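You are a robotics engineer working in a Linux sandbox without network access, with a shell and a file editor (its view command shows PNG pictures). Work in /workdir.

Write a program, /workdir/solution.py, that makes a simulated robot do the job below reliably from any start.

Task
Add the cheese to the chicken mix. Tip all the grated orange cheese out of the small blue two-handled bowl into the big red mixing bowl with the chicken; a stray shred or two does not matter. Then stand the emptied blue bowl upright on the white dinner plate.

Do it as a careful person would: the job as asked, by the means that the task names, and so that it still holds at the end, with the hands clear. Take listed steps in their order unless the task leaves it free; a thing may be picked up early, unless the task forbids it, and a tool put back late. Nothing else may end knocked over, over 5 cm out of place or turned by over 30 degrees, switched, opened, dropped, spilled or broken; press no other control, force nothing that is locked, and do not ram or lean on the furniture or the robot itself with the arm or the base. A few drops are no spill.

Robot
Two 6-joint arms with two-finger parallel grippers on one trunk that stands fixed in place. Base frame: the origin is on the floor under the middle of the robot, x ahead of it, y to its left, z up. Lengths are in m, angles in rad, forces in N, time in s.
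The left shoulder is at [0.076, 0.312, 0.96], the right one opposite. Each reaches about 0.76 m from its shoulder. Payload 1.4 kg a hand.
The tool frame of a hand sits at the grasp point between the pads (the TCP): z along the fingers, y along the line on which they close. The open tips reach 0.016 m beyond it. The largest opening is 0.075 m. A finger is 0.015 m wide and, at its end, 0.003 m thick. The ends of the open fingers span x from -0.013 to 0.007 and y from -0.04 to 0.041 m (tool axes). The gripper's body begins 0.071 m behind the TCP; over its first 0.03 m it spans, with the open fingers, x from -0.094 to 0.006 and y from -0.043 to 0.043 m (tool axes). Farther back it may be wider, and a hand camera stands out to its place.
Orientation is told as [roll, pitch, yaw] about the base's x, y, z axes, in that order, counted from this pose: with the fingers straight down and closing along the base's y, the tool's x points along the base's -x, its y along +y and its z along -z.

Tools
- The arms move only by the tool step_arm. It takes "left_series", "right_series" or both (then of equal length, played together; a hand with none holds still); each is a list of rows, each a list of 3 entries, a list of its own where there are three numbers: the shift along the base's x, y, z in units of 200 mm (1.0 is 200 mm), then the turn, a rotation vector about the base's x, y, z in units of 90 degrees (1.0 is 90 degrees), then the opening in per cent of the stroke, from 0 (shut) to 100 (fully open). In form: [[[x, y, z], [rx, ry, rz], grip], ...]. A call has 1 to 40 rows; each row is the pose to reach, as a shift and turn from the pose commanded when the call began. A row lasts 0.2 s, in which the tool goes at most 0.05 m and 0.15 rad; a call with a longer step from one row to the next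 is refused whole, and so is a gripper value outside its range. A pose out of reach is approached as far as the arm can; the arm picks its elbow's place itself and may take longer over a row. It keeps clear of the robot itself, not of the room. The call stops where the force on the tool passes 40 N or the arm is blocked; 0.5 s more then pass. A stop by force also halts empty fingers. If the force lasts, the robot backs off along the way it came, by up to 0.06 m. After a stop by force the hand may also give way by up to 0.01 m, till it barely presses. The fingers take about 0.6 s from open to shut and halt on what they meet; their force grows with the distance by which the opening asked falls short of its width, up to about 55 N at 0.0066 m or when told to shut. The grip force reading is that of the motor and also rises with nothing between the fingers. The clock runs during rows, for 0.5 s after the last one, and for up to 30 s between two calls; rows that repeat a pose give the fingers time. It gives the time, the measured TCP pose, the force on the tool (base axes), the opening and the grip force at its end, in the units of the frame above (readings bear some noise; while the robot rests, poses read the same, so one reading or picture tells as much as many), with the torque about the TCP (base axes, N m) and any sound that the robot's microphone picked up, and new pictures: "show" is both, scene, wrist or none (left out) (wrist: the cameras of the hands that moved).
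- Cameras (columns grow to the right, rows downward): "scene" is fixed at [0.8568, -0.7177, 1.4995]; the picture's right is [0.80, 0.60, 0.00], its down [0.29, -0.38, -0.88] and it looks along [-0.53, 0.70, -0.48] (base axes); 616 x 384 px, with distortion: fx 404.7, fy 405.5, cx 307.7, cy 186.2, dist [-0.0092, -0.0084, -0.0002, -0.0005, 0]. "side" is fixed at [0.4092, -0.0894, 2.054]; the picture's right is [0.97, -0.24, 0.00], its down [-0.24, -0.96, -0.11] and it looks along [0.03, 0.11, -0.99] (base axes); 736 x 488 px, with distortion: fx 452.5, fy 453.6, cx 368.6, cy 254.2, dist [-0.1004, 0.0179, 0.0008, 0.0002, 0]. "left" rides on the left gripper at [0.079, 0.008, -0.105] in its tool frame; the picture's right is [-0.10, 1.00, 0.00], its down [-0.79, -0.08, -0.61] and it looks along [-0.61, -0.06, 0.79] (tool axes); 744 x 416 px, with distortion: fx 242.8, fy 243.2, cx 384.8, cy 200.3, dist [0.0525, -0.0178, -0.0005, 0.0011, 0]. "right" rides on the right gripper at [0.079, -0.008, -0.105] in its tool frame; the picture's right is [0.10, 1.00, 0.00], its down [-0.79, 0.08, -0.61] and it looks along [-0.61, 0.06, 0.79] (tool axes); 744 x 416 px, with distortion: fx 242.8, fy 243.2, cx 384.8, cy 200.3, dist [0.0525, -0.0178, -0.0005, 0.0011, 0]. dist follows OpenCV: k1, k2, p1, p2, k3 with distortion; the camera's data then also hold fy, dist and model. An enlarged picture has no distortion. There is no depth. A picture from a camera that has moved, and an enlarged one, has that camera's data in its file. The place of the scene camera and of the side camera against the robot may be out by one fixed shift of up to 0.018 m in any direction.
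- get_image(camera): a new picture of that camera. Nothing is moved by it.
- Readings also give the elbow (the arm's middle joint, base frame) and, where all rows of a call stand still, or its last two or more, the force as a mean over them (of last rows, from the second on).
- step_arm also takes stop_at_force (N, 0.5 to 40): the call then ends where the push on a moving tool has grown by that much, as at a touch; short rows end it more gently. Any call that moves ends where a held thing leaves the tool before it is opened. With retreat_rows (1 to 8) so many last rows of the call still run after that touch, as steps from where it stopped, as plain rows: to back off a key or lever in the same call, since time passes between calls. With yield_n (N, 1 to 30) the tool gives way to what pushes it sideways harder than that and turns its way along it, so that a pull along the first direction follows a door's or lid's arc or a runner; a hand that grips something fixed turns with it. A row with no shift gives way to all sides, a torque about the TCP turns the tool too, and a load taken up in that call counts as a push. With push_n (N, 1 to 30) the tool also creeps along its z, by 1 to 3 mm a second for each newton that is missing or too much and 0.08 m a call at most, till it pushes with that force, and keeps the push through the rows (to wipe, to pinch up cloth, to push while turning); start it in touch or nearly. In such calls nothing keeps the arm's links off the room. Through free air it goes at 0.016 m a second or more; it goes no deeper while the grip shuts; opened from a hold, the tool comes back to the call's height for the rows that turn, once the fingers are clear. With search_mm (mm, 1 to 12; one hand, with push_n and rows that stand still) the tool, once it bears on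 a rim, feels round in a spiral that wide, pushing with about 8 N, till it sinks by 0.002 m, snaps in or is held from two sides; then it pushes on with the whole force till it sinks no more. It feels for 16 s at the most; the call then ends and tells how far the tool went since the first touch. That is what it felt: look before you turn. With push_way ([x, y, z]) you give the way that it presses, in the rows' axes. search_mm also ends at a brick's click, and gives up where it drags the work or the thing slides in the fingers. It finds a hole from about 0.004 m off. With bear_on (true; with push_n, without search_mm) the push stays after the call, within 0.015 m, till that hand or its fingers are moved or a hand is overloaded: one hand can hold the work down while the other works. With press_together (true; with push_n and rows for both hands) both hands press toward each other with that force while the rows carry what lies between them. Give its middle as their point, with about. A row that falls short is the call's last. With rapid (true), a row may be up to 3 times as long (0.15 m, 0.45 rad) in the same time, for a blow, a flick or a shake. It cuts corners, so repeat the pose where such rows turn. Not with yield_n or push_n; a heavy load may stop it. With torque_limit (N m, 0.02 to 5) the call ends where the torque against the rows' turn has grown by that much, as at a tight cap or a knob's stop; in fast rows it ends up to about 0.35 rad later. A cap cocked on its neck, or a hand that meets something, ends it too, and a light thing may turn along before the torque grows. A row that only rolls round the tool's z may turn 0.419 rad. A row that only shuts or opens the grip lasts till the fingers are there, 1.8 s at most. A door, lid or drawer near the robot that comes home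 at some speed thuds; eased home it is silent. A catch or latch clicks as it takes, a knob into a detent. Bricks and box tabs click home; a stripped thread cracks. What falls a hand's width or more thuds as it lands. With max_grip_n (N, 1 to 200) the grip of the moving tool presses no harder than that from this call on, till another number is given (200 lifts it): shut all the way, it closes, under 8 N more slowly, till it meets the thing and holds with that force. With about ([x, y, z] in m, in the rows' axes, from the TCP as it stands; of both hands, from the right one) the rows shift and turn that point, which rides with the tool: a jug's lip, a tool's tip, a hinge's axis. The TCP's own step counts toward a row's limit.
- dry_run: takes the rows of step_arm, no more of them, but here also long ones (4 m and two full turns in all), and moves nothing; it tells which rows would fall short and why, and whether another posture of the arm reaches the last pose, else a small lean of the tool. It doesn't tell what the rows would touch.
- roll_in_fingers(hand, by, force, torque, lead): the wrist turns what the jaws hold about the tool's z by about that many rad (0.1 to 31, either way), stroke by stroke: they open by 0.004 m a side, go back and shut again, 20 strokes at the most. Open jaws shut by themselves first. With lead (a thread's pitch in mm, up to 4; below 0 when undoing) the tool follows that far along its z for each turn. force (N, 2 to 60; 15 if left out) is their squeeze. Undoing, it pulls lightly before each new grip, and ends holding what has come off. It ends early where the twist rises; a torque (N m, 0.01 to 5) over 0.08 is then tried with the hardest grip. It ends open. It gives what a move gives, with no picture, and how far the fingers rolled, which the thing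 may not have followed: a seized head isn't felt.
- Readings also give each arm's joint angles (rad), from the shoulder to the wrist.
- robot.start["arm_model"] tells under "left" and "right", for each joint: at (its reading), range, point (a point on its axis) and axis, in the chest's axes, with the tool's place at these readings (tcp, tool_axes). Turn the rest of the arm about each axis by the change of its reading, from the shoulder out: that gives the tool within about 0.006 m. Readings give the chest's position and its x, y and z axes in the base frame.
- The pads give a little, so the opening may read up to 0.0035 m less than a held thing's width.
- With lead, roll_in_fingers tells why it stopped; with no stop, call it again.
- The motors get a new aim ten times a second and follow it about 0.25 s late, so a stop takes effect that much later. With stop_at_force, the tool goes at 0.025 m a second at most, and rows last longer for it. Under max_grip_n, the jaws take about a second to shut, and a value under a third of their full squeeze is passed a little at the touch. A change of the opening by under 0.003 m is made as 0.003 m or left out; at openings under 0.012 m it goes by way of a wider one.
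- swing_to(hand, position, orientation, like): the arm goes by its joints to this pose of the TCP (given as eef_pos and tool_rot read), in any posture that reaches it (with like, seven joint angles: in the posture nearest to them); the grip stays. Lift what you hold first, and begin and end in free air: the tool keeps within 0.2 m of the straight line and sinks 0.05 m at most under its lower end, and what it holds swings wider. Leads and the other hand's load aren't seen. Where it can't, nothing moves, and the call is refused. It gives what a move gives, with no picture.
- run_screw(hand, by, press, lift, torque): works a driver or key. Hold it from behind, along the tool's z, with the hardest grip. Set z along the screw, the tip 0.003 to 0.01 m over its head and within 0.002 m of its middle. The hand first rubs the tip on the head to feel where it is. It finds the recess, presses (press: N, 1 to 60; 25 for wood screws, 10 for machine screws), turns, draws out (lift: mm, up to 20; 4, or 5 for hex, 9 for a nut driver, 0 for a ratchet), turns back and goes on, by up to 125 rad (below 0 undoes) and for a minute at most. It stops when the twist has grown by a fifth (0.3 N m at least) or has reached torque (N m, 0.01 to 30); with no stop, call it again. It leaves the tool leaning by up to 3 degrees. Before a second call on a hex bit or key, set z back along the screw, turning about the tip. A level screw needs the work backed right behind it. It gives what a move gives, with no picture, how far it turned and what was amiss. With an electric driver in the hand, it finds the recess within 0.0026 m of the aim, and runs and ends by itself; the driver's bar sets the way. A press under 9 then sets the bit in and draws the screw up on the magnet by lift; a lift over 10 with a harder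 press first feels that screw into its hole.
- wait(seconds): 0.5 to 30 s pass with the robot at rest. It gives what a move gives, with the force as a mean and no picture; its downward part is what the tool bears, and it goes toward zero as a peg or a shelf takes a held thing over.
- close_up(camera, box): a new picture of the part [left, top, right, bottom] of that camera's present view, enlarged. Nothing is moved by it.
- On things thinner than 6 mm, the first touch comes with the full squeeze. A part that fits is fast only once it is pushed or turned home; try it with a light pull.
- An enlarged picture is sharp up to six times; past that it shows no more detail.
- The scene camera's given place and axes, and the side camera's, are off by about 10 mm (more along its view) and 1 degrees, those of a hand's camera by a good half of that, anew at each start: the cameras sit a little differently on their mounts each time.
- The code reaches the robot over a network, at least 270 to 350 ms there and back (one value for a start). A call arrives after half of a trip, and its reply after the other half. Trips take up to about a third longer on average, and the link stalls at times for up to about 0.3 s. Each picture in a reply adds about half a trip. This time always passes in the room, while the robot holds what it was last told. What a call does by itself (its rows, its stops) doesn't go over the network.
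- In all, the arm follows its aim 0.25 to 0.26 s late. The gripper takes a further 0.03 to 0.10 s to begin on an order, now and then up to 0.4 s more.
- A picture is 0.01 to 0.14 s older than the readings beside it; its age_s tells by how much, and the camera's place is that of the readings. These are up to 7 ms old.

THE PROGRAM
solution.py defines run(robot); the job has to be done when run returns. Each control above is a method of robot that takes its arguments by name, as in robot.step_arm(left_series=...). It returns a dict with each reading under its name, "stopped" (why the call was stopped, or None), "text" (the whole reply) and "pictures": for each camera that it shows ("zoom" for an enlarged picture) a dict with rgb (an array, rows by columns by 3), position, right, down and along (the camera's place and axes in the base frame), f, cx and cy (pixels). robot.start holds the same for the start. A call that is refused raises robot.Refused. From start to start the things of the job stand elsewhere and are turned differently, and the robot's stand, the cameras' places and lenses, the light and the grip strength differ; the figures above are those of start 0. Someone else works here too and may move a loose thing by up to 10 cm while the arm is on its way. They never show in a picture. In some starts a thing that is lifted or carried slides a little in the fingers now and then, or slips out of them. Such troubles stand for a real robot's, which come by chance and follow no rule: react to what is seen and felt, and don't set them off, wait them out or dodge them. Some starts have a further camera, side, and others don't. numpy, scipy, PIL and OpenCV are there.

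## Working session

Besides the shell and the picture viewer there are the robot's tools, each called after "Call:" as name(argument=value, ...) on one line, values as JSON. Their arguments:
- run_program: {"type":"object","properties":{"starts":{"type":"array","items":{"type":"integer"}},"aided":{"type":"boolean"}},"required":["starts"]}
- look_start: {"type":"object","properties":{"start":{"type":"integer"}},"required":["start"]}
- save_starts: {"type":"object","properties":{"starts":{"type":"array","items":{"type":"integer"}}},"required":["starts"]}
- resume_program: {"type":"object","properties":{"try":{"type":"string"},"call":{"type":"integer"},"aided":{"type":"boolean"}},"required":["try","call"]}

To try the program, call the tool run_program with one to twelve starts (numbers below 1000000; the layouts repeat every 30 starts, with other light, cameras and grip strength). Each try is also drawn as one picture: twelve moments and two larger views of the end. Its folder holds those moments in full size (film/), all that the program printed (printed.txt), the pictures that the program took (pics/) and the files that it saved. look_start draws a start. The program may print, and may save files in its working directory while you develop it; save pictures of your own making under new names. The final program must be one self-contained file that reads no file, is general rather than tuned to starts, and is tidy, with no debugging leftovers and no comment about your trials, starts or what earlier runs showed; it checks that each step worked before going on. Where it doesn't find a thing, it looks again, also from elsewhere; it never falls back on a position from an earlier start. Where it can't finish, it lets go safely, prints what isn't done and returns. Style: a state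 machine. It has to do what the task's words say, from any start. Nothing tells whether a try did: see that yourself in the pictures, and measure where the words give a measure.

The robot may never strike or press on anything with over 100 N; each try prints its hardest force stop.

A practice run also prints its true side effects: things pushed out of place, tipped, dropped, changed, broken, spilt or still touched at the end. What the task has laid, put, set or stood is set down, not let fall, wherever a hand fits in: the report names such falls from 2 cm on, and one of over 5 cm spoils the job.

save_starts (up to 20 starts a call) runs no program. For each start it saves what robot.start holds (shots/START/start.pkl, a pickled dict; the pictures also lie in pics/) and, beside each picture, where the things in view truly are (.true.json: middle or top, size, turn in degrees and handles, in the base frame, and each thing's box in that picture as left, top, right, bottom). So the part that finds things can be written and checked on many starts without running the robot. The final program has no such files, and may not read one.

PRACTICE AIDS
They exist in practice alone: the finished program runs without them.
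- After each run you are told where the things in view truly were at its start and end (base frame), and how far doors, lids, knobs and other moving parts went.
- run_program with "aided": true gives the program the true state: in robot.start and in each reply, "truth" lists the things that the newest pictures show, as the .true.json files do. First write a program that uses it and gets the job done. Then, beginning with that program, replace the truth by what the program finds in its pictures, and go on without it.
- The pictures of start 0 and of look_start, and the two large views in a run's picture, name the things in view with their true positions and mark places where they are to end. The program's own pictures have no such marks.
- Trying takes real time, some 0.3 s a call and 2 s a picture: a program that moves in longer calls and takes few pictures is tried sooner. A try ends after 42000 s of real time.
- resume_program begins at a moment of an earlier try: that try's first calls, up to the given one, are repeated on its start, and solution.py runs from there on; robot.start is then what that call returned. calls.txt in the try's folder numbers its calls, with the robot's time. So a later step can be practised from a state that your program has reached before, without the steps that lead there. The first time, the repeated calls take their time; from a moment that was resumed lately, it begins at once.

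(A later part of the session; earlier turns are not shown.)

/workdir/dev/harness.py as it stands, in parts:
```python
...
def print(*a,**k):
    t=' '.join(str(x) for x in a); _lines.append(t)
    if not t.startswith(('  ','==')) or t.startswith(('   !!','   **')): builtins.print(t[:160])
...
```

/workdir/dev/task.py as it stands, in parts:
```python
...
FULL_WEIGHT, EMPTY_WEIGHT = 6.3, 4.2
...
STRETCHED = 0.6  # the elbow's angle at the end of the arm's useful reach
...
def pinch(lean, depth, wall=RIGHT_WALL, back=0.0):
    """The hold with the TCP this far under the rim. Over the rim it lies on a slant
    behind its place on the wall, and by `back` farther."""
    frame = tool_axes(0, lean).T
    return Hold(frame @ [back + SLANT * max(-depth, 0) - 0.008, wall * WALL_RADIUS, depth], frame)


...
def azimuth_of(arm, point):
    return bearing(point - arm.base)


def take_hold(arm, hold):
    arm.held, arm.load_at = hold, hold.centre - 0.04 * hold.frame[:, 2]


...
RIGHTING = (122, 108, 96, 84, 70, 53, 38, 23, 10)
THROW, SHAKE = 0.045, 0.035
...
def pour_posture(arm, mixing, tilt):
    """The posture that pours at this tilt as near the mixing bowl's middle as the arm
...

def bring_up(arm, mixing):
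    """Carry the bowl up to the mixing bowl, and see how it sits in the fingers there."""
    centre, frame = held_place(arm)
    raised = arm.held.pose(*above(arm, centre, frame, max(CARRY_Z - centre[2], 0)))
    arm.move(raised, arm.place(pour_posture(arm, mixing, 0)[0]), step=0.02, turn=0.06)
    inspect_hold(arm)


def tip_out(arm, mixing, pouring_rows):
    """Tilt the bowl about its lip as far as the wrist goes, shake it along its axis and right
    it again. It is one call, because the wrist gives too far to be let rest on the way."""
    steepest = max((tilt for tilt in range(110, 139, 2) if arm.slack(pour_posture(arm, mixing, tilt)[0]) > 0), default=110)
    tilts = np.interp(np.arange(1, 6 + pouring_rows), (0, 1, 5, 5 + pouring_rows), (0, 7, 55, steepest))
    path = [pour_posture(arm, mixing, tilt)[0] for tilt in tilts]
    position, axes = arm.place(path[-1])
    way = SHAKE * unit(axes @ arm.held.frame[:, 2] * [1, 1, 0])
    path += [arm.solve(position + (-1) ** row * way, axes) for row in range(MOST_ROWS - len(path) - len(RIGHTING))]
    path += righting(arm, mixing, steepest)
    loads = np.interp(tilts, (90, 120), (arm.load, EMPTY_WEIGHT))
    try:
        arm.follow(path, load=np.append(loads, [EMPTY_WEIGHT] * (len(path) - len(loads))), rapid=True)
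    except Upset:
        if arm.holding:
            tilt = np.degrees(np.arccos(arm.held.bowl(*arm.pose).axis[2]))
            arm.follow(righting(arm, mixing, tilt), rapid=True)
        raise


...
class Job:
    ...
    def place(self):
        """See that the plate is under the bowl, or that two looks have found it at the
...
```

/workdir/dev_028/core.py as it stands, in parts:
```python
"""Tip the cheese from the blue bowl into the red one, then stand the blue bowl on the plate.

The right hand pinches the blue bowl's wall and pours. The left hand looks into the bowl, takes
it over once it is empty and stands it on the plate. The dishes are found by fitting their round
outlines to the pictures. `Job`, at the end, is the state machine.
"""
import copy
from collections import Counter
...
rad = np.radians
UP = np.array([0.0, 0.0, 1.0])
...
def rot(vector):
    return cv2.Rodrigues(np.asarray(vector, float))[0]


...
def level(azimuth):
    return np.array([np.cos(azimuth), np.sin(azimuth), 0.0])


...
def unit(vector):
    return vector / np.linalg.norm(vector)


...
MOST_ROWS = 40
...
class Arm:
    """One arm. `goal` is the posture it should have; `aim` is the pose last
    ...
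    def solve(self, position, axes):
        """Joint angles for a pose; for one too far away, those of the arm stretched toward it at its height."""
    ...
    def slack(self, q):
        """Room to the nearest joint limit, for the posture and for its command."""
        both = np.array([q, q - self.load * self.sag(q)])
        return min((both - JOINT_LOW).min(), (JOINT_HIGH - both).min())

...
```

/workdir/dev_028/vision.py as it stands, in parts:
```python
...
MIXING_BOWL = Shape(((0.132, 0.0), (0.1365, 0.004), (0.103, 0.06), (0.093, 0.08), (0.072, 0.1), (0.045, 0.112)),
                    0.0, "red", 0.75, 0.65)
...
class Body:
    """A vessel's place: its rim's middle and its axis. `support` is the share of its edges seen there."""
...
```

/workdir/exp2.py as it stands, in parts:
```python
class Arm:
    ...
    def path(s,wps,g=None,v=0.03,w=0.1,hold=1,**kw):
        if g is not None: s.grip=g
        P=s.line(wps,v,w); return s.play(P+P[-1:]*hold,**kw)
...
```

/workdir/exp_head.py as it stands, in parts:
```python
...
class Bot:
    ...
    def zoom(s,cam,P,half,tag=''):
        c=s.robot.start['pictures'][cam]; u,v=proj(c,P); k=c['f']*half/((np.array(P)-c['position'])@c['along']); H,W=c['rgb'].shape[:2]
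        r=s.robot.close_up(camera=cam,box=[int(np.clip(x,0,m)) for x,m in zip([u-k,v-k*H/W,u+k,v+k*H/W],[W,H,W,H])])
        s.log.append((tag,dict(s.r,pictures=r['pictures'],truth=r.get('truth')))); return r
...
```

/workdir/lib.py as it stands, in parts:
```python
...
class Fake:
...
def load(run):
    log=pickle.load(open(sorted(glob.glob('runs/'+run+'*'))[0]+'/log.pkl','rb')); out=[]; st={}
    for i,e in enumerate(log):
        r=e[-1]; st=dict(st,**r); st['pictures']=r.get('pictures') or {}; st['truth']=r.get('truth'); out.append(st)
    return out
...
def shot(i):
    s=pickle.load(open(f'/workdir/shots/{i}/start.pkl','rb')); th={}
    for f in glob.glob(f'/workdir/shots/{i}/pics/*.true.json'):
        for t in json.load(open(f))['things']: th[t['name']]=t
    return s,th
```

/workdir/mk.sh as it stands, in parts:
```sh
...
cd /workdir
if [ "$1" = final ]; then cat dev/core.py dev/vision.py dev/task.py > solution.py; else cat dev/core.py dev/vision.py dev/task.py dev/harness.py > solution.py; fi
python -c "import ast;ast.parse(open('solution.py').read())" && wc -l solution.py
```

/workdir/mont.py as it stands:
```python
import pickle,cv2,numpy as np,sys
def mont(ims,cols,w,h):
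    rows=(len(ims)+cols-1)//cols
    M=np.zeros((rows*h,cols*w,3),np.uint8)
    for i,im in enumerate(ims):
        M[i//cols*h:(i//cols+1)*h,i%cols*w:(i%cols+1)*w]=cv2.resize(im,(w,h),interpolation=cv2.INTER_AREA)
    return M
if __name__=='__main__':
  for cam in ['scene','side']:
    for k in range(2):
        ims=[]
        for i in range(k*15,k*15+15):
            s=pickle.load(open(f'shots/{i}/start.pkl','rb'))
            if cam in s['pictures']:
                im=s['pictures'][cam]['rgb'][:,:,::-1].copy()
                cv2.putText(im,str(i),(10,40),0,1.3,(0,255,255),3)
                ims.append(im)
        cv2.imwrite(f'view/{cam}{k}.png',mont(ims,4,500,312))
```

```bash
cd /workdir && cat > zooms.py <<'E'
import sys,glob,cv2,numpy as np
from mont import mont
ims=[]
for d in sorted(sum((glob.glob('runs/'+a+'*') for a in sys.argv[1:]),[])):
    z=sorted(glob.glob(d+'/pics/*zoom.png'))
    if not z: continue
    a=cv2.imread(z[-1]); cv2.putText(a,d[5:8]+'/'+d[14:],(8,40),0,1.4,(0,255,255),3); ims.append(a)
cv2.imwrite('view/a.png',mont(ims,4,450,300))
E
python zooms.py 029; for d in runs/029*; do echo ${d:5}; sed -n '/shake_out/,/== .* place/p' $d/detail.txt | grep "inspect_hold\|righting" | cut -c1-130; done
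```

```text
029_start109
   69 inspect_hold l c [-3 54 28] depth 28 lean 46 side 1 open 8.1 W 3.3/4.2 err [6 2 0] tilt 8
   69 righting 134 short [0.0, 0.0, 0.0]
   71 inspect_hold l c [-2 55 28] depth 28 lean 45 side 1 open 8.1 W 4.8/4.2 err [5 1 1] tilt 4
   73 inspect_hold l c [-3 53 27] depth 27 lean 46 side 1 open 8.1 W 4.0/4.2 err [ 3  1 -2] tilt 16
029_start116
   65 inspect_hold l c [-5 51 29] depth 29 lean 48 side 1 open 10.5 W 3.1/4.2 err [ 5 -1 -1] tilt 9
   65 righting 138 short [0.055, 0.02, 0.01]
   67 inspect_hold l c [-6 52 29] depth 29 lean 48 side 1 open 10.2 W 4.7/4.2 err [4 0 1] tilt 6
   69 inspect_hold l c [-6 52 30] depth 30 lean 46 side 0 open 10.2 W 3.9/4.2 err [ 5  3 -1] tilt 13
029_start118
   66 inspect_hold l c [-5 53 27] depth 27 lean 49 side 2 open 10.3 W 2.6/4.2 err [  6 -10   7] tilt 11
   66 righting 138 short [0.03, 0.0, 0.0]
   68 inspect_hold l c [-4 53 27] depth 27 lean 49 side 3 open 10.3 W 4.7/4.2 err [  4 -12  10] tilt 8
   70 inspect_hold l c [-4 54 28] depth 28 lean 48 side 3 open 10.3 W 3.4/4.2 err [7 6 3] tilt 21
029_start119
   65 inspect_hold l c [-4 55 28] depth 28 lean 49 side 2 open 10.3 W 3.0/4.2 err [ 9 -5  6] tilt 11
   65 righting 138 short [0.095, 0.06, 0.05]
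   67 righting 136 short [0.095, 0.06, 0.05]
   72 inspect_hold l c [-1 55 28] depth 28 lean 40 side 2 open 8.4 W 5.1/4.2 err [ 6 -6 11] tilt 7
   74 inspect_hold l c [-1 54 28] depth 28 lean 40 side 2 open 8.4 W 3.5/4.2 err [8 1 2] tilt 9
029_start38
   68 inspect_hold l c [-5 53 29] depth 29 lean 48 side 2 open 9.6 W 3.7/4.2 err [ 8  1 -4] tilt 8
   68 righting 138 short [0.12, 0.09, 0.075]
   70 inspect_hold l c [-5 53 30] depth 30 lean 47 side 2 open 9.4 W 4.7/4.2 err [ 7  0 -2] tilt 4
   72 inspect_hold l c [-4 52 30] depth 30 lean 46 side 2 open 9.4 W 3.7/4.2 err [ 9  3 -3] tilt 6
029_start48
   69 inspect_hold l c [-7 53 28] depth 28 lean 49 side 2 open 10.2 W 3.5/4.2 err [ 6 -2  4] tilt 11
   69 righting 138 short [0.045, 0.01, 0.0]
   71 inspect_hold l c [-6 53 28] depth 28 lean 49 side 2 open 10.2 W 4.0/4.2 err [ 6 -3  5] tilt 7
   73 inspect_hold l c [-6 54 28] depth 28 lean 48 side 2 open 9.9 W 3.6/4.2 err [4 5 3] tilt 9
029_start50
   69 inspect_hold l c [-9 55 29] depth 29 lean 48 side 1 open 10.2 W 3.8/4.2 err [ 6 -1  8] tilt 11
   69 righting 138 short [0.035, 0.0, 0.0]
   71 inspect_hold l c [-8 55 29] depth 29 lean 47 side 1 open 10.2 W 3.8/4.2 err [ 5 -3  9] tilt 7
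   73 inspect_hold l c [-7 53 29] depth 29 lean 49 side 2 open 9.9 W 4.0/4.2 err [4 6 5] tilt 16
029_start52
   78 inspect_hold l c [-2 54 26] depth 26 lean 40 side 3 open 7.7 W 2.9/4.2 err [-2 -1  8] tilt 4
   78 righting 138 short [0.045, 0.0, 0.0]
   80 inspect_hold l c [ 3 55 23] depth 23 lean 33 side 2 open 6.6 W 4.6/4.2 err [-3 -3 10] tilt 11
   82 inspect_hold l c [ 8 57 15] depth 15 lean 29 side 2 open 6.0 W 3.9/4.2 err [3 3 0] tilt 1
```

View /workdir/view/a.png

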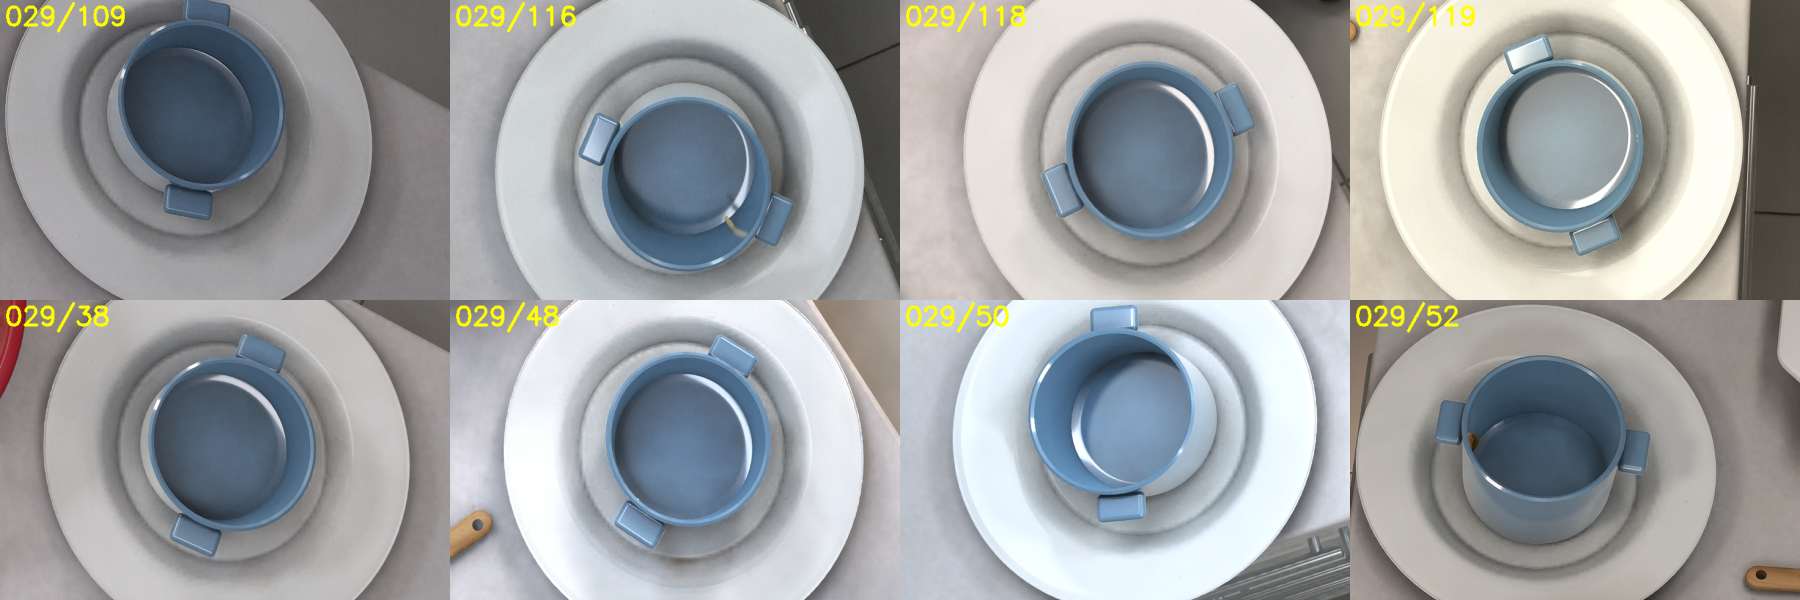

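```bash
cd /workdir && grep "==\|inspect_hold\|!!" runs/029_start52/detail.txt | cut -c1-125; cat > t43.py <<'E'
exec(open('lib.py').read()); exec(open('dev/task.py').read())
log=pickle.load(open('runs/029_start119/log.pkl','rb')); L=load('029_start119')
print(log[66][2]['text'][:700]); 
A=Arm(Fake(L[65]),'left'); p,R=A.pose; rows=log[66][1]['left_series']; print(len(rows))
for i,r in enumerate(rows[8:26]):
    P=p+np.array(r[0])*0.2; Q=rot(np.array(r[1])*np.pi/2)@R; print(i+9,P.round(3),A.solve(P,Q).round(2))
for n in (66,67,68): print(n,log[n][0],L[n]['time_s'],L[n]['left_eef_pos'],L[n]['left_joint angles'],L[n]['left_opening'],L[n]['left_force'])
E
python t43.py
```

```text
== 0 prepare t 0
== 4 survey t 11
== 9 find t 19
== 11 pick t 23
   24 inspect_hold r c [-8 53 32] depth 32 lean 44 side 1 open 9.9 W -1.1/0.0 err [ 0 -2  6] tilt 0
== 25 carry_on t 53
   26 inspect_hold r c [-8 53 31] depth 31 lean 44 side 3 open 9.9 W 6.5/6.4 err [0 0 7] tilt 6
== 26 pour t 54
   29 inspect_hold r c [ 1 55 27] depth 27 lean 36 side 3 open 7.7 W 6.0/6.4 err [ 4  4 11] tilt 1
== 31 carry_on t 73
   32 inspect_hold r c [ 4 57 24] depth 24 lean 28 side 0 open 6.1 W 4.6/4.2 err [ 4  3 11] tilt 15
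== 32 inspect t 74
== 37 carry_on t 87
   38 inspect_hold r c [ 4 56 25] depth 25 lean 27 side 0 open 6.1 W 4.6/4.2 err [-7  4  9] tilt 76
== 38 pour t 88
   41 inspect_hold r c [ 5 57 23] depth 23 lean 28 side 0 open 6.1 W 1.0/4.2 err [4 4 6] tilt 3
== 43 carry_on t 108
   44 inspect_hold r c [ 5 57 17] depth 17 lean 24 side -1 open 4.4 W 4.7/4.2 err [5 4 8] tilt 11
== 44 inspect t 109
== 49 carry_on t 123
   50 inspect_hold r c [ 4 56 18] depth 18 lean 24 side -0 open 4.4 W 5.0/4.2 err [-6  4  8] tilt 76
== 50 hand_over t 124
   53 inspect_hold r c [ 5 57 18] depth 18 lean 24 side -1 open 4.4 W 3.9/4.2 err [-5 10  7] tilt 25
   67 inspect_hold l c [-4 50 27] depth 27 lean 48 side 1 open 9.2 W -0.9/0.0 err [-8 -5 10] tilt 24
== 67 withdraw t 161
== 74 carry_on t 178
   75 inspect_hold l c [-4 51 29] depth 29 lean 45 side 2 open 9.2 W 3.1/4.2 err [-7 -4 12] tilt 23
== 75 shake_out t 179
   78 inspect_hold l c [-2 54 26] depth 26 lean 40 side 3 open 7.7 W 2.9/4.2 err [-2 -1  8] tilt 4
== 79 carry_on t 197
   80 inspect_hold l c [ 3 55 23] depth 23 lean 33 side 2 open 6.6 W 4.6/4.2 err [-3 -3 10] tilt 11
== 80 seek_plate t 198
   82 inspect_hold l c [ 8 57 15] depth 15 lean 29 side 2 open 6.0 W 3.9/4.2 err [3 3 0] tilt 1
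== 82 place t 204
   84 inspect_hold l c [ 7 57 12] depth 12 lean 30 side 2 open 5.8 W 4.5/4.2 err [2 1 1] tilt 2
== 90 check t 223
time_s: 160.2
left_eef_pos: [0.6067, -0.1463, 1.2027]
left_tool_rot: [-2.068, 0.709, 1.311]
left_force: [-5.7, 8.3, -2.3]
left_torque: [0.1, 0.05, -0.03]
left_opening: 0.0084
left_gripper_force: 53.3
left_joint angles: [0.817, 1.288, 0.0, 0.358, -0.632, 2.388, 1.92]
left_elbow: [0.2471, 0.101, 1.033]
left hand out of reach, approached as far as the arm can: row 21 (row 21: the arm can't take that pose from this posture; short by 0.005 m and 0.0 rad)
right_eef_pos: [0.2575, -0.4126, 1.1878]
right_tool_rot: [-0.004, -0.733, -0.518]
right_force: [-0.4, 1.2, -2.4]
right_torque: [-0.04, 0.01, -0.03]
right_opening: 0.0338
right_gripper_force: 0.0
right_joint angles: [-0.517, -0.346, 0.0, 1.319, 1.
40
9 [ 0.559 -0.181  1.254] [ 0.79  0.84  0.89 -0.62  1.92  1.4 ]
10 [ 0.573 -0.16   1.252] [ 0.8   0.87  0.89 -0.66  2.09  1.61]
11 [ 0.578 -0.143  1.246] [ 0.81  0.94  0.86 -0.79  2.24  1.72]
12 [ 0.577 -0.13   1.237] [ 0.81  1.02  0.84 -0.95  2.29  1.82]
13 [ 0.571 -0.117  1.226] [ 0.81  1.09  0.82 -1.11  2.32  1.91]
14 [ 0.548 -0.093  1.224] [ 0.81  0.91  1.17 -1.28  2.32  1.91]
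15 [ 0.587 -0.133  1.209] [ 0.81  1.21  0.61 -0.99  2.32  1.91]
16 [ 0.548 -0.093  1.224] [ 0.81  0.91  1.17 -1.28  2.32  1.91]
17 [ 0.587 -0.133  1.209] [ 0.81  1.21  0.61 -0.99  2.32  1.91]
18 [ 0.548 -0.093  1.224] [ 0.81  0.91  1.17 -1.28  2.32  1.91]
19 [ 0.587 -0.133  1.209] [ 0.81  1.21  0.61 -0.99  2.32  1.91]
20 [ 0.548 -0.093  1.224] [ 0.81  0.91  1.17 -1.28  2.32  1.91]
21 [ 0.587 -0.133  1.209] [ 0.81  1.21  0.61 -0.99  2.32  1.91]
22 [ 0.548 -0.093  1.224] [ 0.81  0.91  1.17 -1.28  2.32  1.91]
23 [ 0.587 -0.133  1.209] [ 0.81  1.21  0.61 -0.99  2.32  1.91]
24 [ 0.548 -0.093  1.224] [ 0.81  0.91  1.17 -1.28  2.32  1.91]
25 [ 0.587 -0.133  1.209] [ 0.81  1.21  0.61 -0.99  2.32  1.91]
26 [ 0.548 -0.093  1.224] [ 0.81  0.91  1.17 -1.28  2.32  1.91]
66 step_arm 160.2 [0.6067, -0.1463, 1.2027] [0.817, 1.288, 0.0, 0.358, -0.632, 2.388, 1.92] 0.0084 [-5.7, 8.3, -2.3]
67 swing_to 161.3 [0.6115, -0.1505, 1.186] [0.815, 1.292, 0.0, 0.389, -0.627, 2.388, 1.922] 0.0084 [5.0, -5.9, -5.5]
68 step_arm 164.0 [0.3684, -0.1028, 1.1258] [0.845, 0.564, 0.0, 0.653, 1.141, 1.312, -0.141] 0.0084 [4.0, -3.6, -3.0]
```

```bash
cd /workdir && python - <<'E'
import glob,re
for d in sorted(glob.glob('runs/02[0-9]*/detail.txt')):
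    seq=[];st='';
    for l in open(d):
        m=re.match(r'== \d+ (\w+)',l)
        if m and m[1]!='carry_on': st=m[1]
        m=re.search(r'inspect_hold (.) .*depth (\S+) lean (\S+) side \S+ open (\S+)',l)
        if m: seq.append((st,m[1],int(m[2]),int(m[3]),float(m[4])))
    if min(s[3] for s in seq)<38 or min(s[2] for s in seq)<22:
        print(d[5:-11],' '.join('%s%s:%d/%d'%(s[0][:2],s[1].upper(),s[2],s[3]) for s in seq))
E
```

```text
020_start12 piR:31/46 piR:32/44 poR:29/42 poR:29/35 inR:29/31 poR:27/32 poR:30/21 seR:21/24 piR:33/44 piR:33/45 inR:33/37 haR:32/35 haL:29/46 wiL:29/45 seL:29/44 plL:25/42
020_start13 piR:28/47 piR:27/40 poR:26/36 poR:17/25 inR:18/25 haR:15/26 haL:31/49 wiL:31/49 seL:28/38 seL:29/37 seL:28/38 plL:28/38 piL:31/44 piL:33/39 seL:34/39 plL:30/33 seL:31/33 plL:30/33 piL:30/45 piL:30/41 seL:27/38 plL:25/32 seL:19/30 seL:4/29 seL:4/29 plL:5/29 seL:4/29 seL:4/29 seL:4/29 plL:-4/30 piL:28/46 piL:29/42 seL:24/37 seL:23/35 seL:22/35 plL:15/30 piL:31/47 piL:30/42 seL:29/36 seL:29/36 seL:29/36 plL:26/33 piL:31/45 piL:31/45 piL:31/42 seL:31/42 seL:31/43 seL:28/40 plL:31/39 piL:32/44 piL:30/38 seL:31/38 plL:30/38 seL:30/38
020_start3 piR:33/44 piR:32/38 poR:33/38 poR:27/30 inR:20/30 haR:12/28 haL:28/47 wiL:27/46 seL:29/46 plL:28/47
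020_start6 piR:31/45 piR:29/39 poR:29/39 poR:25/31 inR:25/30 haR:24/31 haL:28/49 wiL:28/48 seL:27/44 plL:26/43
021_start12 piR:33/44 piR:33/44 poR:34/44 poR:30/35 inR:31/34 haR:30/32 haL:31/48 wiL:29/48 seL:30/49 plL:30/47
021_start13 piR:30/45 piR:29/41 poR:29/43 poR:17/31 inR:19/30 poR:18/31 poR:10/33 seR:11/32 piR:35/43 piR:35/43 inR:35/39 haR:36/40 haL:30/49 wiL:30/49 seL:29/50 plL:29/44 seL:29/44 plL:31/42 seL:31/43 plL:30/43 piL:37/51 piL:38/35 seL:37/32 plL:37/33 seL:26/30 plL:16/29 seL:17/29 plL:14/29 piL:30/43 piL:32/42 seL:32/41 plL:31/43 seL:32/42 plL:31/39 seL:31/41 plL:28/37
021_start14 piR:28/45 piR:25/41 poR:27/40 poR:23/29 inR:24/28 haR:23/29 haL:28/50 wiL:28/48 seL:28/48 plL:28/43Traceback (most recent call last):
  File "<stdin>", line 9, in <module>
ValueError: min() iterable argument is empty
```

```bash
cd /workdir && cat > slides.py <<'E'
import glob,re,sys
for d in sorted(glob.glob('runs/'+sys.argv[1]+'*/detail.txt')):
    seq=[];st='';
    for l in open(d):
        m=re.match(r'== \d+ (\w+)',l)
        if m and m[1]!='carry_on': st=m[1]
        m=re.search(r'inspect_hold (.) .*depth (\S+) lean (\S+) side \S+ open (\S+)',l)
        if m: seq.append((st,m[1],int(m[2]),int(m[3]),float(m[4])))
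    if seq and (min(s[3] for s in seq)<38 or min(s[2] for s in seq)<22):
        print(d[5:-11],' '.join('%s%s:%d/%d'%(s[0][:2],s[1].upper(),s[2],s[3]) for s in seq))
E
python slides.py '02[2-9]'
```

```text
022_start13 piR:28/47 piR:27/39 poR:28/39 poR:28/34 inR:26/30 haR:25/30 haL:32/49 wiL:33/48 seL:32/41 seL:33/41 plL:32/40
022_start19 piR:30/46 piR:31/44 piR:30/40 poR:26/42 poR:27/32 inR:25/30 haR:24/30 haL:30/48 wiL:29/47 seL:29/45 plL:28/43
022_start26 piR:32/41 piR:32/38 poR:30/32 poR:20/30 inR:21/29 haR:21/30 haL:32/48 wiL:32/47 seL:31/48 plL:31/49
022_start27 piR:32/45 piR:31/45 poR:30/46 poR:27/37 inR:31/37 haR:31/37 haL:27/49 wiL:28/49 seL:28/43 plL:28/43
023_start30 piR:29/47 piR:30/41 poR:30/39 poR:27/30 inR:29/29 haR:27/30 haL:31/48 wiL:30/47 seL:30/46 plL:30/45
023_start33 piR:31/44 piR:32/38 poR:27/34 poR:18/29 inR:18/28 haR:19/28 haL:31/47 wiL:31/45 seL:30/46 plL:30/47
023_start35 piR:28/46 piR:31/44 piR:27/45 piR:26/40 poR:27/42 poR:27/40 inR:28/37 haR:27/39 haL:28/48 wiL:28/48 seL:27/49 plL:27/44
023_start39 piR:30/47 piR:32/38 poR:32/39 poR:24/29 inR:24/28 haR:19/29 haL:28/48 wiL:28/43 seL:26/42 plL:23/34
024_start35 piR:27/45 piR:26/45 piR:27/44 poR:26/39 poR:23/35 inR:22/31 haR:21/31 haL:33/48 wiL:33/46 seL:32/42 plL:33/41
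024_start40 piR:32/44 piR:32/44 poR:31/42 poR:29/39 inR:29/37 haR:29/39 haL:29/49 wiL:29/49 seL:29/47 plL:29/44
024_start41 piR:31/43 piR:3/43 seR:-2/39 piR:30/43 piR:30/44 piR:28/39 poR:28/40 poR:13/31 seR:13/30 piR:32/43 piR:30/40 inR:32/39 haR:29/34 haL:29/49 wiL:28/49 seL:29/42 plL:28/43
024_start43 piR:32/46 piR:33/46 poR:33/36 poR:32/25 inR:33/24 haR:30/27 haL:28/49 wiL:28/48 seL:30/47 plL:25/37
024_start44 piR:28/47 piR:29/46 poR:26/41 poR:27/37 inR:27/34 haR:26/34 haL:28/48 wiL:27/47 seL:28/49 plL:28/47
024_start45 piR:30/46 piR:29/44 poR:29/38 poR:24/32 inR:10/33 seR:9/33
025_start33 piR:31/43 piR:27/35 seR:27/34 piR:31/43 piR:29/40 poR:31/38 poR:27/32 inR:28/31 haR:27/32 haL:28/47 wiL:27/45 seL:27/40 plL:25/38
025_start7 piR:37/45 piR:36/39 seR:38/37 piR:26/47 piR:25/42 poR:24/41 poR:26/40 inR:27/41 haR:28/40 haL:27/49 wiL:30/42 seL:28/44 plL:28/44
026_start35 piR:29/46 piR:32/46 piR:31/46 poR:32/46 poR:31/39 inR:31/40 haR:30/40 haL:30/49 wiL:29/49 seL:30/39 plL:27/36
026_start41 piR:31/43 piR:29/39 poR:30/37 poR:28/22 seR:28/22 piR:29/46 piR:31/44 piR:30/43 inR:30/42 haR:30/43 haL:30/49 wiL:30/48 seL:28/48 plL:27/40
026_start45 piR:28/45 piR:28/40 poR:26/38 poR:23/31 inR:24/31 haR:23/31 haL:31/48 wiL:31/46 seL:32/47 plL:31/42
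026_start49 piR:29/47 piR:30/45 piR:29/40 poR:28/38 poR:28/38 inR:29/37 haR:28/37 haL:31/47 wiL:31/48 seL:31/48 plL:29/44
026_start51 piR:33/43 piR:33/44 poR:32/44 poR:30/35 inR:31/34 haR:29/29 haL:28/49 wiL:28/49 seL:31/45 plL:28/44
026_start52 piR:30/45 piR:32/44 piR:30/39 poR:29/38 poR:27/27 inR:28/26 haR:27/26 haL:31/48 wiL:30/44 seL:29/41 plL:30/40
026_start53 piR:30/46 piR:30/46 poR:29/46 poR:31/44 inR:30/44 haR:30/44 haL:7/44 reR:30/40 haR:30/40 haL:-6/53 reR:28/34 haR:28/34 haL:31/48 wiL:31/48 seL:30/49 plL:31/46
029_start119 piR:32/44 piR:31/41 poR:30/38 poR:25/27 inR:25/27 haR:25/27 haL:28/48 wiL:28/48 shL:28/49 reL:28/40 seL:28/40 plL:25/41
029_start52 piR:32/44 piR:31/44 poR:27/36 poR:24/28 inR:25/27 poR:23/28 poR:17/24 inR:18/24 haR:18/24 haL:27/48 wiL:29/45 shL:26/40 shL:23/33 seL:15/29 plL:12/30
```

```bash
cd /workdir && python - <<'E'
p='dev/task.py'; s=open(p).read()
def rep(old,new):
    global s
    assert s.count(old)==1,old; s=s.replace(old,new)
rep('''    position, axes = arm.place(path[-1])
    way = SHAKE * unit(axes @ arm.held.frame[:, 2] * [1, 1, 0])
    path += [arm.solve(position + (-1) ** row * way, axes) for row in range(MOST_ROWS - len(path) - len(RIGHTING))]
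''','''    ends = shake_ends(arm, *arm.place(path[-1]))
    path += [ends[row % 2] for row in range(MOST_ROWS - len(path) - len(RIGHTING))]
''')
rep('''def bring_up(arm, mixing):
''','''def shake_ends(arm, position, axes):
    """The two postures of a shake about this pose, drawn in till neither stretches the arm."""
    way = SHAKE * unit(axes @ arm.held.frame[:, 2] * [1, 1, 0])
    for back in np.linspace(0, SHAKE, 8):
        ends = [arm.solve(position + side * way - back * level(azimuth_of(arm, position)), axes) for side in (1, -1)]
        if min(end[2] for end in ends) > STRETCHED:
            break
    return ends


def bring_up(arm, mixing):
''')
open(p,'w').write(s)
E
./mk.sh; cat > t42.py <<'E'
exec(open('lib.py').read()); exec(open('dev/task.py').read())
for i in (0,1,2,4,8,13,19,25,29):
    s,th=shot(i); Lf=Arm(Fake(s),'left'); R=Arm(Fake(s),'right'); c=np.array(th['mixing bowl']['centre']); m=Body(MIXING_BOWL,np.append(c[:2],1.022),UP)
    out=[]
    for A,lean in ((R,45),(R,30),(Lf,48)):
        take_hold(A,pinch(rad(lean),0.03)); A.load=EMPTY_WEIGHT
        q,sh=pour_posture(A,m,138); p,ax=A.place(q); e=shake_ends(A,p,ax)
        mid=(A.place(e[0])[0]+A.place(e[1])[0])/2
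        out.append('short %d back %d elbow %.2f slack %.2f |'%(1000*sh,1000*np.linalg.norm(mid-p),min(x[2] for x in e),min(A.slack(x) for x in e)))
    print(i,c[:2],*out)
E
python t42.py
```

```text
1331 solution.py
0 [0.57 0.02] short 0 back 0 elbow 1.50 slack -0.02 | short 0 back 0 elbow 1.53 slack -0.16 | short 0 back 0 elbow 1.61 slack -0.02 |
1 [ 0.62 -0.08] short 0 back 0 elbow 1.50 slack -0.02 | short 0 back 0 elbow 1.53 slack -0.16 | short 0 back 0 elbow 0.86 slack 0.08 |
2 [ 0.67 -0.08] short 0 back 0 elbow 1.16 slack 0.09 | short 0 back 0 elbow 1.19 slack -0.05 | short 0 back 30 elbow 0.68 slack 0.08 |
4 [0.67 0.02] short 0 back 0 elbow 0.72 slack 0.08 | short 0 back 0 elbow 0.76 slack 0.06 | short 0 back 0 elbow 0.92 slack 0.08 |
8 [ 0.72 -0.03] short 0 back 20 elbow 0.64 slack 0.08 | short 0 back 19 elbow 0.69 slack 0.07 | short 10 back 35 elbow 0.60 slack 0.08 |
13 [ 0.57 -0.08] short 0 back 0 elbow 1.77 slack -0.10 | short 0 back 0 elbow 1.80 slack -0.25 | short 0 back 0 elbow 1.25 slack 0.08 |
19 [ 0.474 -0.023] short 0 back 0 elbow 2.06 slack -0.18 | short 0 back 0 elbow 2.09 slack -0.34 | short 0 back 0 elbow 1.91 slack -0.11 |
25 [0.663 0.046] short 0 back 0 elbow 0.60 slack 0.08 | short 0 back 0 elbow 0.66 slack 0.08 | short 0 back 0 elbow 1.09 slack 0.08 |
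29 [ 0.608 -0.164] short 0 back 0 elbow 1.72 slack -0.09 | short 0 back 0 elbow 1.75 slack -0.24 | short 0 back 29 elbow 0.69 slack 0.08 |
```

```bash
cd /workdir && python - <<'E'
p='dev/core.py'; s=open(p).read()
old=s[:s.index('import copy')]
new='''"""Tip the cheese from the blue bowl into the red one, then stand the blue bowl on the plate.

The right hand pinches the blue bowl's wall and pours. The left hand looks into the bowl, takes
it over once it is empty, shakes out the last shreds and stands it on the plate. The dishes are
found by fitting their round outlines to the pictures. `Job`, at the end, is the state machine.
"""
'''
open(p,'w').write(s.replace(old,new))
E
./mk.sh final; tail -5 solution.py
```

```text
1244 solution.py
        return "end"


def run(robot):
    Job(robot).run()
```

Call:
run_program(starts=[120,121,122,123,124,125,126,127,128,129,142,149], aided=false)

```text
start 120: the program ran to its end; ended at 183 s after 78 calls; force stops 0; side effects: none; picture: runs/030_start120/film.png
truly, at the start (base frame, m): cheese bowl middle [0.476, -0.298, 0.946], turned -141.0 degrees; mixing bowl middle [0.57, 0.02, 0.966], turned -90.0 degrees; dinner plate middle [0.52, 0.32, 0.922], turned -90.0 degrees; spoon rest middle [0.687, -0.285, 0.917], turned -89.0 degrees; wooden spoon middle [0.687, -0.295, 0.922], turned -89.0 degrees; right pan cupboard door middle [0.409, -0.453, 0.511], turned to 0.0 degrees (shut 0.0, open 108.0)
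truly, at the end (base frame, m): cheese bowl middle [0.517, 0.318, 0.952], turned 61.0 degrees; mixing bowl middle [0.57, 0.02, 0.966], turned -90.0 degrees; dinner plate middle [0.52, 0.32, 0.922], turned -90.0 degrees
truly, parts that move: right pan cupboard door turns from 0 (shut) to 108 (open) degrees: 0 at the start, 0 to 0 on the way, 0 at the end; top worktop unit drawer slides from 0 (shut) to 475 (open) mm: 0 at the start, 0 to 0 on the way, 0 at the end; second worktop unit drawer slides from 0 (shut) to 475 (open) mm: 0 at the start, 0 to 0 on the way, 0 at the end

start 121: the program ran to its end; ended at 197 s after 86 calls; force stops 0; side effects: none; picture: runs/030_start121/film.png
truly, at the start (base frame, m): cheese bowl middle [0.502, -0.35, 0.946], turned 67.0 degrees; mixing bowl middle [0.62, -0.08, 0.966], turned -90.0 degrees; dinner plate middle [0.552, 0.291, 0.922], turned 83.0 degrees; top worktop unit drawer middle [0.658, 0.32, 0.78], slid to 0.0 (shut 0.0, open 0.475); right pan cupboard door middle [0.459, -0.553, 0.511], turned to 0.0 degrees (shut 0.0, open 108.0); second worktop unit drawer middle [0.658, 0.32, 0.636], slid to 0.0 (shut 0.0, open 0.475)
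truly, at the end (base frame, m): cheese bowl middle [0.55, 0.288, 0.952], turned -143.0 degrees; mixing bowl middle [0.62, -0.08, 0.966], turned -90.0 degrees; dinner plate middle [0.552, 0.291, 0.922], turned 83.0 degrees
truly, parts that move: top worktop unit drawer slides from 0 (shut) to 475 (open) mm: 0 at the start, 0 to 0 on the way, 0 at the end; right pan cupboard door turns from 0 (shut) to 108 (open) degrees: 0 at the start, 0 to 0 on the way, 0 at the end; second worktop unit drawer slides from 0 (shut) to 475 (open) mm: 0 at the start, 0 to 0 on the way, 0 at the end

start 122: the program ran to its end; ended at 193 s after 82 calls; force stops 0; side effects: none; picture: runs/030_start122/film.png
truly, at the start (base frame, m): cheese bowl middle [0.538, -0.37, 0.946], turned 34.0 degrees; mixing bowl middle [0.67, -0.08, 0.966], turned -90.0 degrees; dinner plate middle [0.586, 0.235, 0.922], turned 177.0 degrees; top worktop unit drawer middle [0.708, 0.32, 0.78], slid to 0.0 (shut 0.0, open 0.475); right pan cupboard door middle [0.509, -0.553, 0.511], turned to 0.0 degrees (shut 0.0, open 108.0)
truly, at the end (base frame, m): cheese bowl middle [0.587, 0.236, 0.952], turned -126.0 degrees; mixing bowl middle [0.67, -0.08, 0.966], turned -90.0 degrees; dinner plate middle [0.586, 0.235, 0.922], turned 177.0 degrees
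truly, parts that move: top worktop unit drawer slides from 0 (shut) to 475 (open) mm: 0 at the start, 0 to 0 on the way, 0 at the end; right pan cupboard door turns from 0 (shut) to 108 (open) degrees: 0 at the start, 0 to 0 on the way, 0 at the end; second worktop unit drawer slides from 0 (shut) to 475 (open) mm: 0 at the start, 0 to 0 on the way, 0 at the end

start 123: the program ran to its end; ended at 428 s after 203 calls; force stops 0; side effects: none; picture: runs/030_start123/film.png
truly, at the start (base frame, m): cheese bowl middle [0.454, -0.302, 0.946], turned 171.0 degrees; mixing bowl middle [0.57, 0.02, 0.966], turned -90.0 degrees; dinner plate middle [0.501, 0.382, 0.922], turned -179.0 degrees; wooden spoon middle [0.687, -0.295, 0.922], turned -89.0 degrees; right pan cupboard door middle [0.409, -0.453, 0.511], turned to 0.0 degrees (shut 0.0, open 108.0); spoon rest middle [0.687, -0.285, 0.917], turned -89.0 degrees; top worktop unit drawer middle [0.608, 0.42, 0.78], slid to 0.0 (shut 0.0, open 0.475)
truly, at the end (base frame, m): cheese bowl middle [0.508, 0.381, 0.952], turned -59.0 degrees; mixing bowl middle [0.57, 0.02, 0.966], turned -90.0 degrees; dinner plate middle [0.504, 0.382, 0.922], turned -179.0 degrees
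truly, parts that move: right pan cupboard door turns from 0 (shut) to 108 (open) degrees: 0 at the start, 0 to 0 on the way, 0 at the end; top worktop unit drawer slides from 0 (shut) to 475 (open) mm: 0 at the start, 0 to 0 on the way, 0 at the end; second worktop unit drawer slides from 0 (shut) to 475 (open) mm: 0 at the start, 0 to 0 on the way, 0 at the end
pick: stopped in row 14 (right hand): the held thing left the tool; the commanded pose is now the measured one
place: left hand out of reach, approached as far as the arm can
seek_plate: stopped in row 10 (left hand): the held thing left the tool; the commanded pose is now the measured one

start 124: the program ran to its end; ended at 197 s after 86 calls; force stops 0; side effects: none; picture: runs/030_start124/film.png
truly, at the start (base frame, m): cheese bowl middle [0.523, -0.341, 0.946], turned -168.0 degrees; mixing bowl middle [0.67, 0.02, 0.966], turned -90.0 degrees; dinner plate middle [0.588, 0.344, 0.922], turned -9.0 degrees; top worktop unit drawer middle [0.708, 0.42, 0.78], slid to 0.0 (shut 0.0, open 0.475)
truly, at the end (base frame, m): cheese bowl middle [0.594, 0.341, 0.952], turned 28.0 degrees; mixing bowl middle [0.67, 0.02, 0.966], turned -90.0 degrees; dinner plate middle [0.588, 0.344, 0.922], turned -9.0 degrees
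truly, parts that move: top worktop unit drawer slides from 0 (shut) to 475 (open) mm: 0 at the start, 0 to 0 on the way, 0 at the end; right pan cupboard door turns from 0 (shut) to 108 (open) degrees: 0 at the start, 0 to 0 on the way, 0 at the end; second worktop unit drawer slides from 0 (shut) to 475 (open) mm: 0 at the start, 0 to 0 on the way, 0 at the end

start 125: the program ran to its end; ended at 239 s after 106 calls; force stops 0; side effects: none; picture: runs/030_start125/film.png
truly, at the start (base frame, m): cheese bowl middle [0.543, -0.324, 0.946], turned -170.0 degrees; mixing bowl middle [0.57, -0.03, 0.966], turned -90.0 degrees; dinner plate middle [0.491, 0.279, 0.922], turned -169.0 degrees; spoon rest middle [0.687, -0.335, 0.917], turned -89.0 degrees; wooden spoon middle [0.687, -0.345, 0.922], turned -89.0 degrees; right pan cupboard door middle [0.409, -0.503, 0.511], turned to 0.0 degrees (shut 0.0, open 108.0); left pan cupboard door middle [0.409, -0.077, 0.511], turned to 0.0 degrees (shut 0.0, open 108.0)
truly, at the end (base frame, m): cheese bowl middle [0.497, 0.278, 0.952], turned 41.0 degrees; mixing bowl middle [0.57, -0.03, 0.966], turned -90.0 degrees; dinner plate middle [0.491, 0.279, 0.922], turned -169.0 degrees
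truly, parts that move: right pan cupboard door turns from 0 (shut) to 108 (open) degrees: 0 at the start, 0 to 0 on the way, 0 at the end; left pan cupboard door turns from 0 (shut) to 108 (open) degrees: 0 at the start, 0 to 0 on the way, 0 at the end; top worktop unit drawer slides from 0 (shut) to 475 (open) mm: 0 at the start, 0 to 0 on the way, 0 at the end; second worktop unit drawer slides from 0 (shut) to 475 (open) mm: 0 at the start, 0 to 0 on the way, 0 at the end
pick: stopped in row 14 (right hand): the held thing left the tool; the commanded pose is now the measured one

start 126: the program ran to its end; ended at 285 s after 117 calls; force stops 0; side effects: none; picture: runs/030_start126/film.png
truly, at the start (base frame, m): cheese bowl middle [0.544, -0.261, 0.946], turned -82.0 degrees; mixing bowl middle [0.67, 0.02, 0.966], turned -90.0 degrees; dinner plate middle [0.591, 0.391, 0.922], turned -176.0 degrees; top worktop unit drawer middle [0.708, 0.42, 0.78], slid to 0.0 (shut 0.0, open 0.475)
truly, at the end (base frame, m): cheese bowl middle [0.588, 0.389, 0.952], turned 61.0 degrees; mixing bowl middle [0.67, 0.02, 0.966], turned -90.0 degrees; dinner plate middle [0.591, 0.391, 0.922], turned -175.0 degrees
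truly, parts that move: top worktop unit drawer slides from 0 (shut) to 475 (open) mm: 0 at the start, 0 to 0 on the way, 0 at the end; second worktop unit drawer slides from 0 (shut) to 475 (open) mm: 0 at the start, 0 to 0 on the way, 0 at the end

start 127: the program ran to its end; ended at 237 s after 97 calls; force stops 0; side effects: none; picture: runs/030_start127/film.png
truly, at the start (base frame, m): cheese bowl middle [0.577, -0.277, 0.946], turned -22.0 degrees; mixing bowl middle [0.67, 0.02, 0.966], turned -90.0 degrees; dinner plate middle [0.62, 0.32, 0.922], turned -90.0 degrees; spoon rest middle [0.787, -0.285, 0.917], turned -89.0 degrees; wooden spoon middle [0.787, -0.295, 0.922], turned -89.0 degrees; right pan cupboard door middle [0.509, -0.453, 0.511], turned to 0.0 degrees (shut 0.0, open 108.0); top worktop unit drawer middle [0.708, 0.42, 0.78], slid to 0.0 (shut 0.0, open 0.475)
truly, at the end (base frame, m): cheese bowl middle [0.619, 0.319, 0.952], turned 111.0 degrees; mixing bowl middle [0.67, 0.02, 0.966], turned -90.0 degrees; dinner plate middle [0.62, 0.32, 0.922], turned -90.0 degrees
truly, parts that move: right pan cupboard door turns from 0 (shut) to 108 (open) degrees: 0 at the start, 0 to 0 on the way, 0 at the end; top worktop unit drawer slides from 0 (shut) to 475 (open) mm: 0 at the start, 0 to 0 on the way, 0 at the end; second worktop unit drawer slides from 0 (shut) to 475 (open) mm: 0 at the start, 0 to 0 on the way, 0 at the end

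start 128: the program ran to its end; ended at 200 s after 83 calls; force stops 0; side effects: none; picture: runs/030_start128/film.png
truly, at the start (base frame, m): cheese bowl middle [0.609, -0.36, 0.946], turned -71.0 degrees; mixing bowl middle [0.72, -0.03, 0.966], turned -90.0 degrees; dinner plate middle [0.67, 0.27, 0.922], turned -90.0 degrees; top worktop unit drawer middle [0.758, 0.37, 0.78], slid to 0.0 (shut 0.0, open 0.475); second worktop unit drawer middle [0.758, 0.37, 0.636], slid to 0.0 (shut 0.0, open 0.475); right pan cupboard door middle [0.559, -0.503, 0.511], turned to 0.0 degrees (shut 0.0, open 108.0)
truly, at the end (base frame, m): cheese bowl middle [0.668, 0.265, 0.952], turned 99.0 degrees; mixing bowl middle [0.72, -0.03, 0.966], turned -90.0 degrees; dinner plate middle [0.67, 0.27, 0.922], turned -90.0 degrees
truly, parts that move: top worktop unit drawer slides from 0 (shut) to 475 (open) mm: 0 at the start, 0 to 0 on the way, 0 at the end; second worktop unit drawer slides from 0 (shut) to 475 (open) mm: 0 at the start, 0 to 0 on the way, 0 at the end; right pan cupboard door turns from 0 (shut) to 108 (open) degrees: 0 at the start, 0 to 0 on the way, 0 at the end

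start 129: the program ran to its end; ended at 199 s after 86 calls; force stops 0; side effects: none; picture: runs/030_start129/film.png
truly, at the start (base frame, m): cheese bowl middle [0.519, -0.322, 0.946], turned -67.0 degrees; mixing bowl middle [0.57, 0.02, 0.966], turned -90.0 degrees; dinner plate middle [0.479, 0.384, 0.922], turned -93.0 degrees; spoon rest middle [0.687, -0.285, 0.917], turned -89.0 degrees; wooden spoon middle [0.687, -0.295, 0.922], turned -89.0 degrees; right pan cupboard door middle [0.409, -0.453, 0.511], turned to 0.0 degrees (shut 0.0, open 108.0)
truly, at the end (base frame, m): cheese bowl middle [0.48, 0.381, 0.952], turned 116.0 degrees; mixing bowl middle [0.57, 0.02, 0.966], turned -90.0 degrees; dinner plate middle [0.479, 0.384, 0.922], turned -93.0 degrees
truly, parts that move: right pan cupboard door turns from 0 (shut) to 108 (open) degrees: 0 at the start, 0 to 0 on the way, 0 at the end; top worktop unit drawer slides from 0 (shut) to 475 (open) mm: 0 at the start, 0 to 0 on the way, 0 at the end; second worktop unit drawer slides from 0 (shut) to 475 (open) mm: 0 at the start, 0 to 0 on the way, 0 at the end

start 142: the program ran to its end; ended at 187 s after 79 calls; force stops 0; side effects: none; picture: runs/030_start142/film.png
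truly, at the start (base frame, m): cheese bowl middle [0.498, -0.44, 0.946], turned -20.0 degrees; mixing bowl middle [0.585, -0.065, 0.966], turned 0.0 degrees; dinner plate middle [0.505, 0.254, 0.922], turned -5.0 degrees; top worktop unit drawer middle [0.608, 0.32, 0.78], slid to 0.0 (shut 0.0, open 0.475); right pan cupboard door middle [0.409, -0.553, 0.511], turned to 0.0 degrees (shut 0.0, open 108.0); second worktop unit drawer middle [0.608, 0.32, 0.636], slid to 0.0 (shut 0.0, open 0.475); wooden spoon middle [0.687, -0.395, 0.922], turned -89.0 degrees; spoon rest middle [0.687, -0.385, 0.917], turned -89.0 degrees; ramekin middle [0.73, -0.625, 0.939], turned -90.0 degrees
truly, at the end (base frame, m): cheese bowl middle [0.504, 0.253, 0.952], turned -138.0 degrees; mixing bowl middle [0.585, -0.065, 0.966], turned 0.0 degrees; dinner plate middle [0.505, 0.254, 0.922], turned -5.0 degrees
truly, parts that move: top worktop unit drawer slides from 0 (shut) to 475 (open) mm: 0 at the start, 0 to 0 on the way, 0 at the end; right pan cupboard door turns from 0 (shut) to 108 (open) degrees: 0 at the start, 0 to 0 on the way, 0 at the end; second worktop unit drawer slides from 0 (shut) to 475 (open) mm: 0 at the start, 0 to 0 on the way, 0 at the end

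start 149: the program ran to its end; ended at 226 s after 97 calls; force stops 0; side effects: none; picture: runs/030_start149/film.png
truly, at the start (base frame, m): cheese bowl middle [0.466, -0.499, 0.946], turned -165.0 degrees; mixing bowl middle [0.608, -0.164, 0.966], turned -91.0 degrees; dinner plate middle [0.507, 0.159, 0.922], turned 95.0 degrees; top worktop unit drawer middle [0.608, 0.22, 0.78], slid to 0.0 (shut 0.0, open 0.475); second worktop unit drawer middle [0.608, 0.22, 0.636], slid to 0.0 (shut 0.0, open 0.475); right pan cupboard door middle [0.409, -0.653, 0.511], turned to 0.0 degrees (shut 0.0, open 108.0); wooden spoon middle [0.687, -0.495, 0.922], turned -89.0 degrees; spoon rest middle [0.687, -0.485, 0.917], turned -89.0 degrees
truly, at the end (base frame, m): cheese bowl middle [0.506, 0.158, 0.952], turned 24.0 degrees; mixing bowl middle [0.608, -0.164, 0.966], turned -91.0 degrees; dinner plate middle [0.507, 0.159, 0.922], turned 95.0 degrees
truly, parts that move: top worktop unit drawer slides from 0 (shut) to 475 (open) mm: 0 at the start, 0 to 0 on the way, 0 at the end; second worktop unit drawer slides from 0 (shut) to 475 (open) mm: 0 at the start, 0 to 0 on the way, 0 at the end; right pan cupboard door turns from 0 (shut) to 108 (open) degrees: 0 at the start, 0 to 0 on the way, 0 at the end
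pick: stopped in row 10 (right hand): the held thing left the tool; the commanded pose is now the measured one
```

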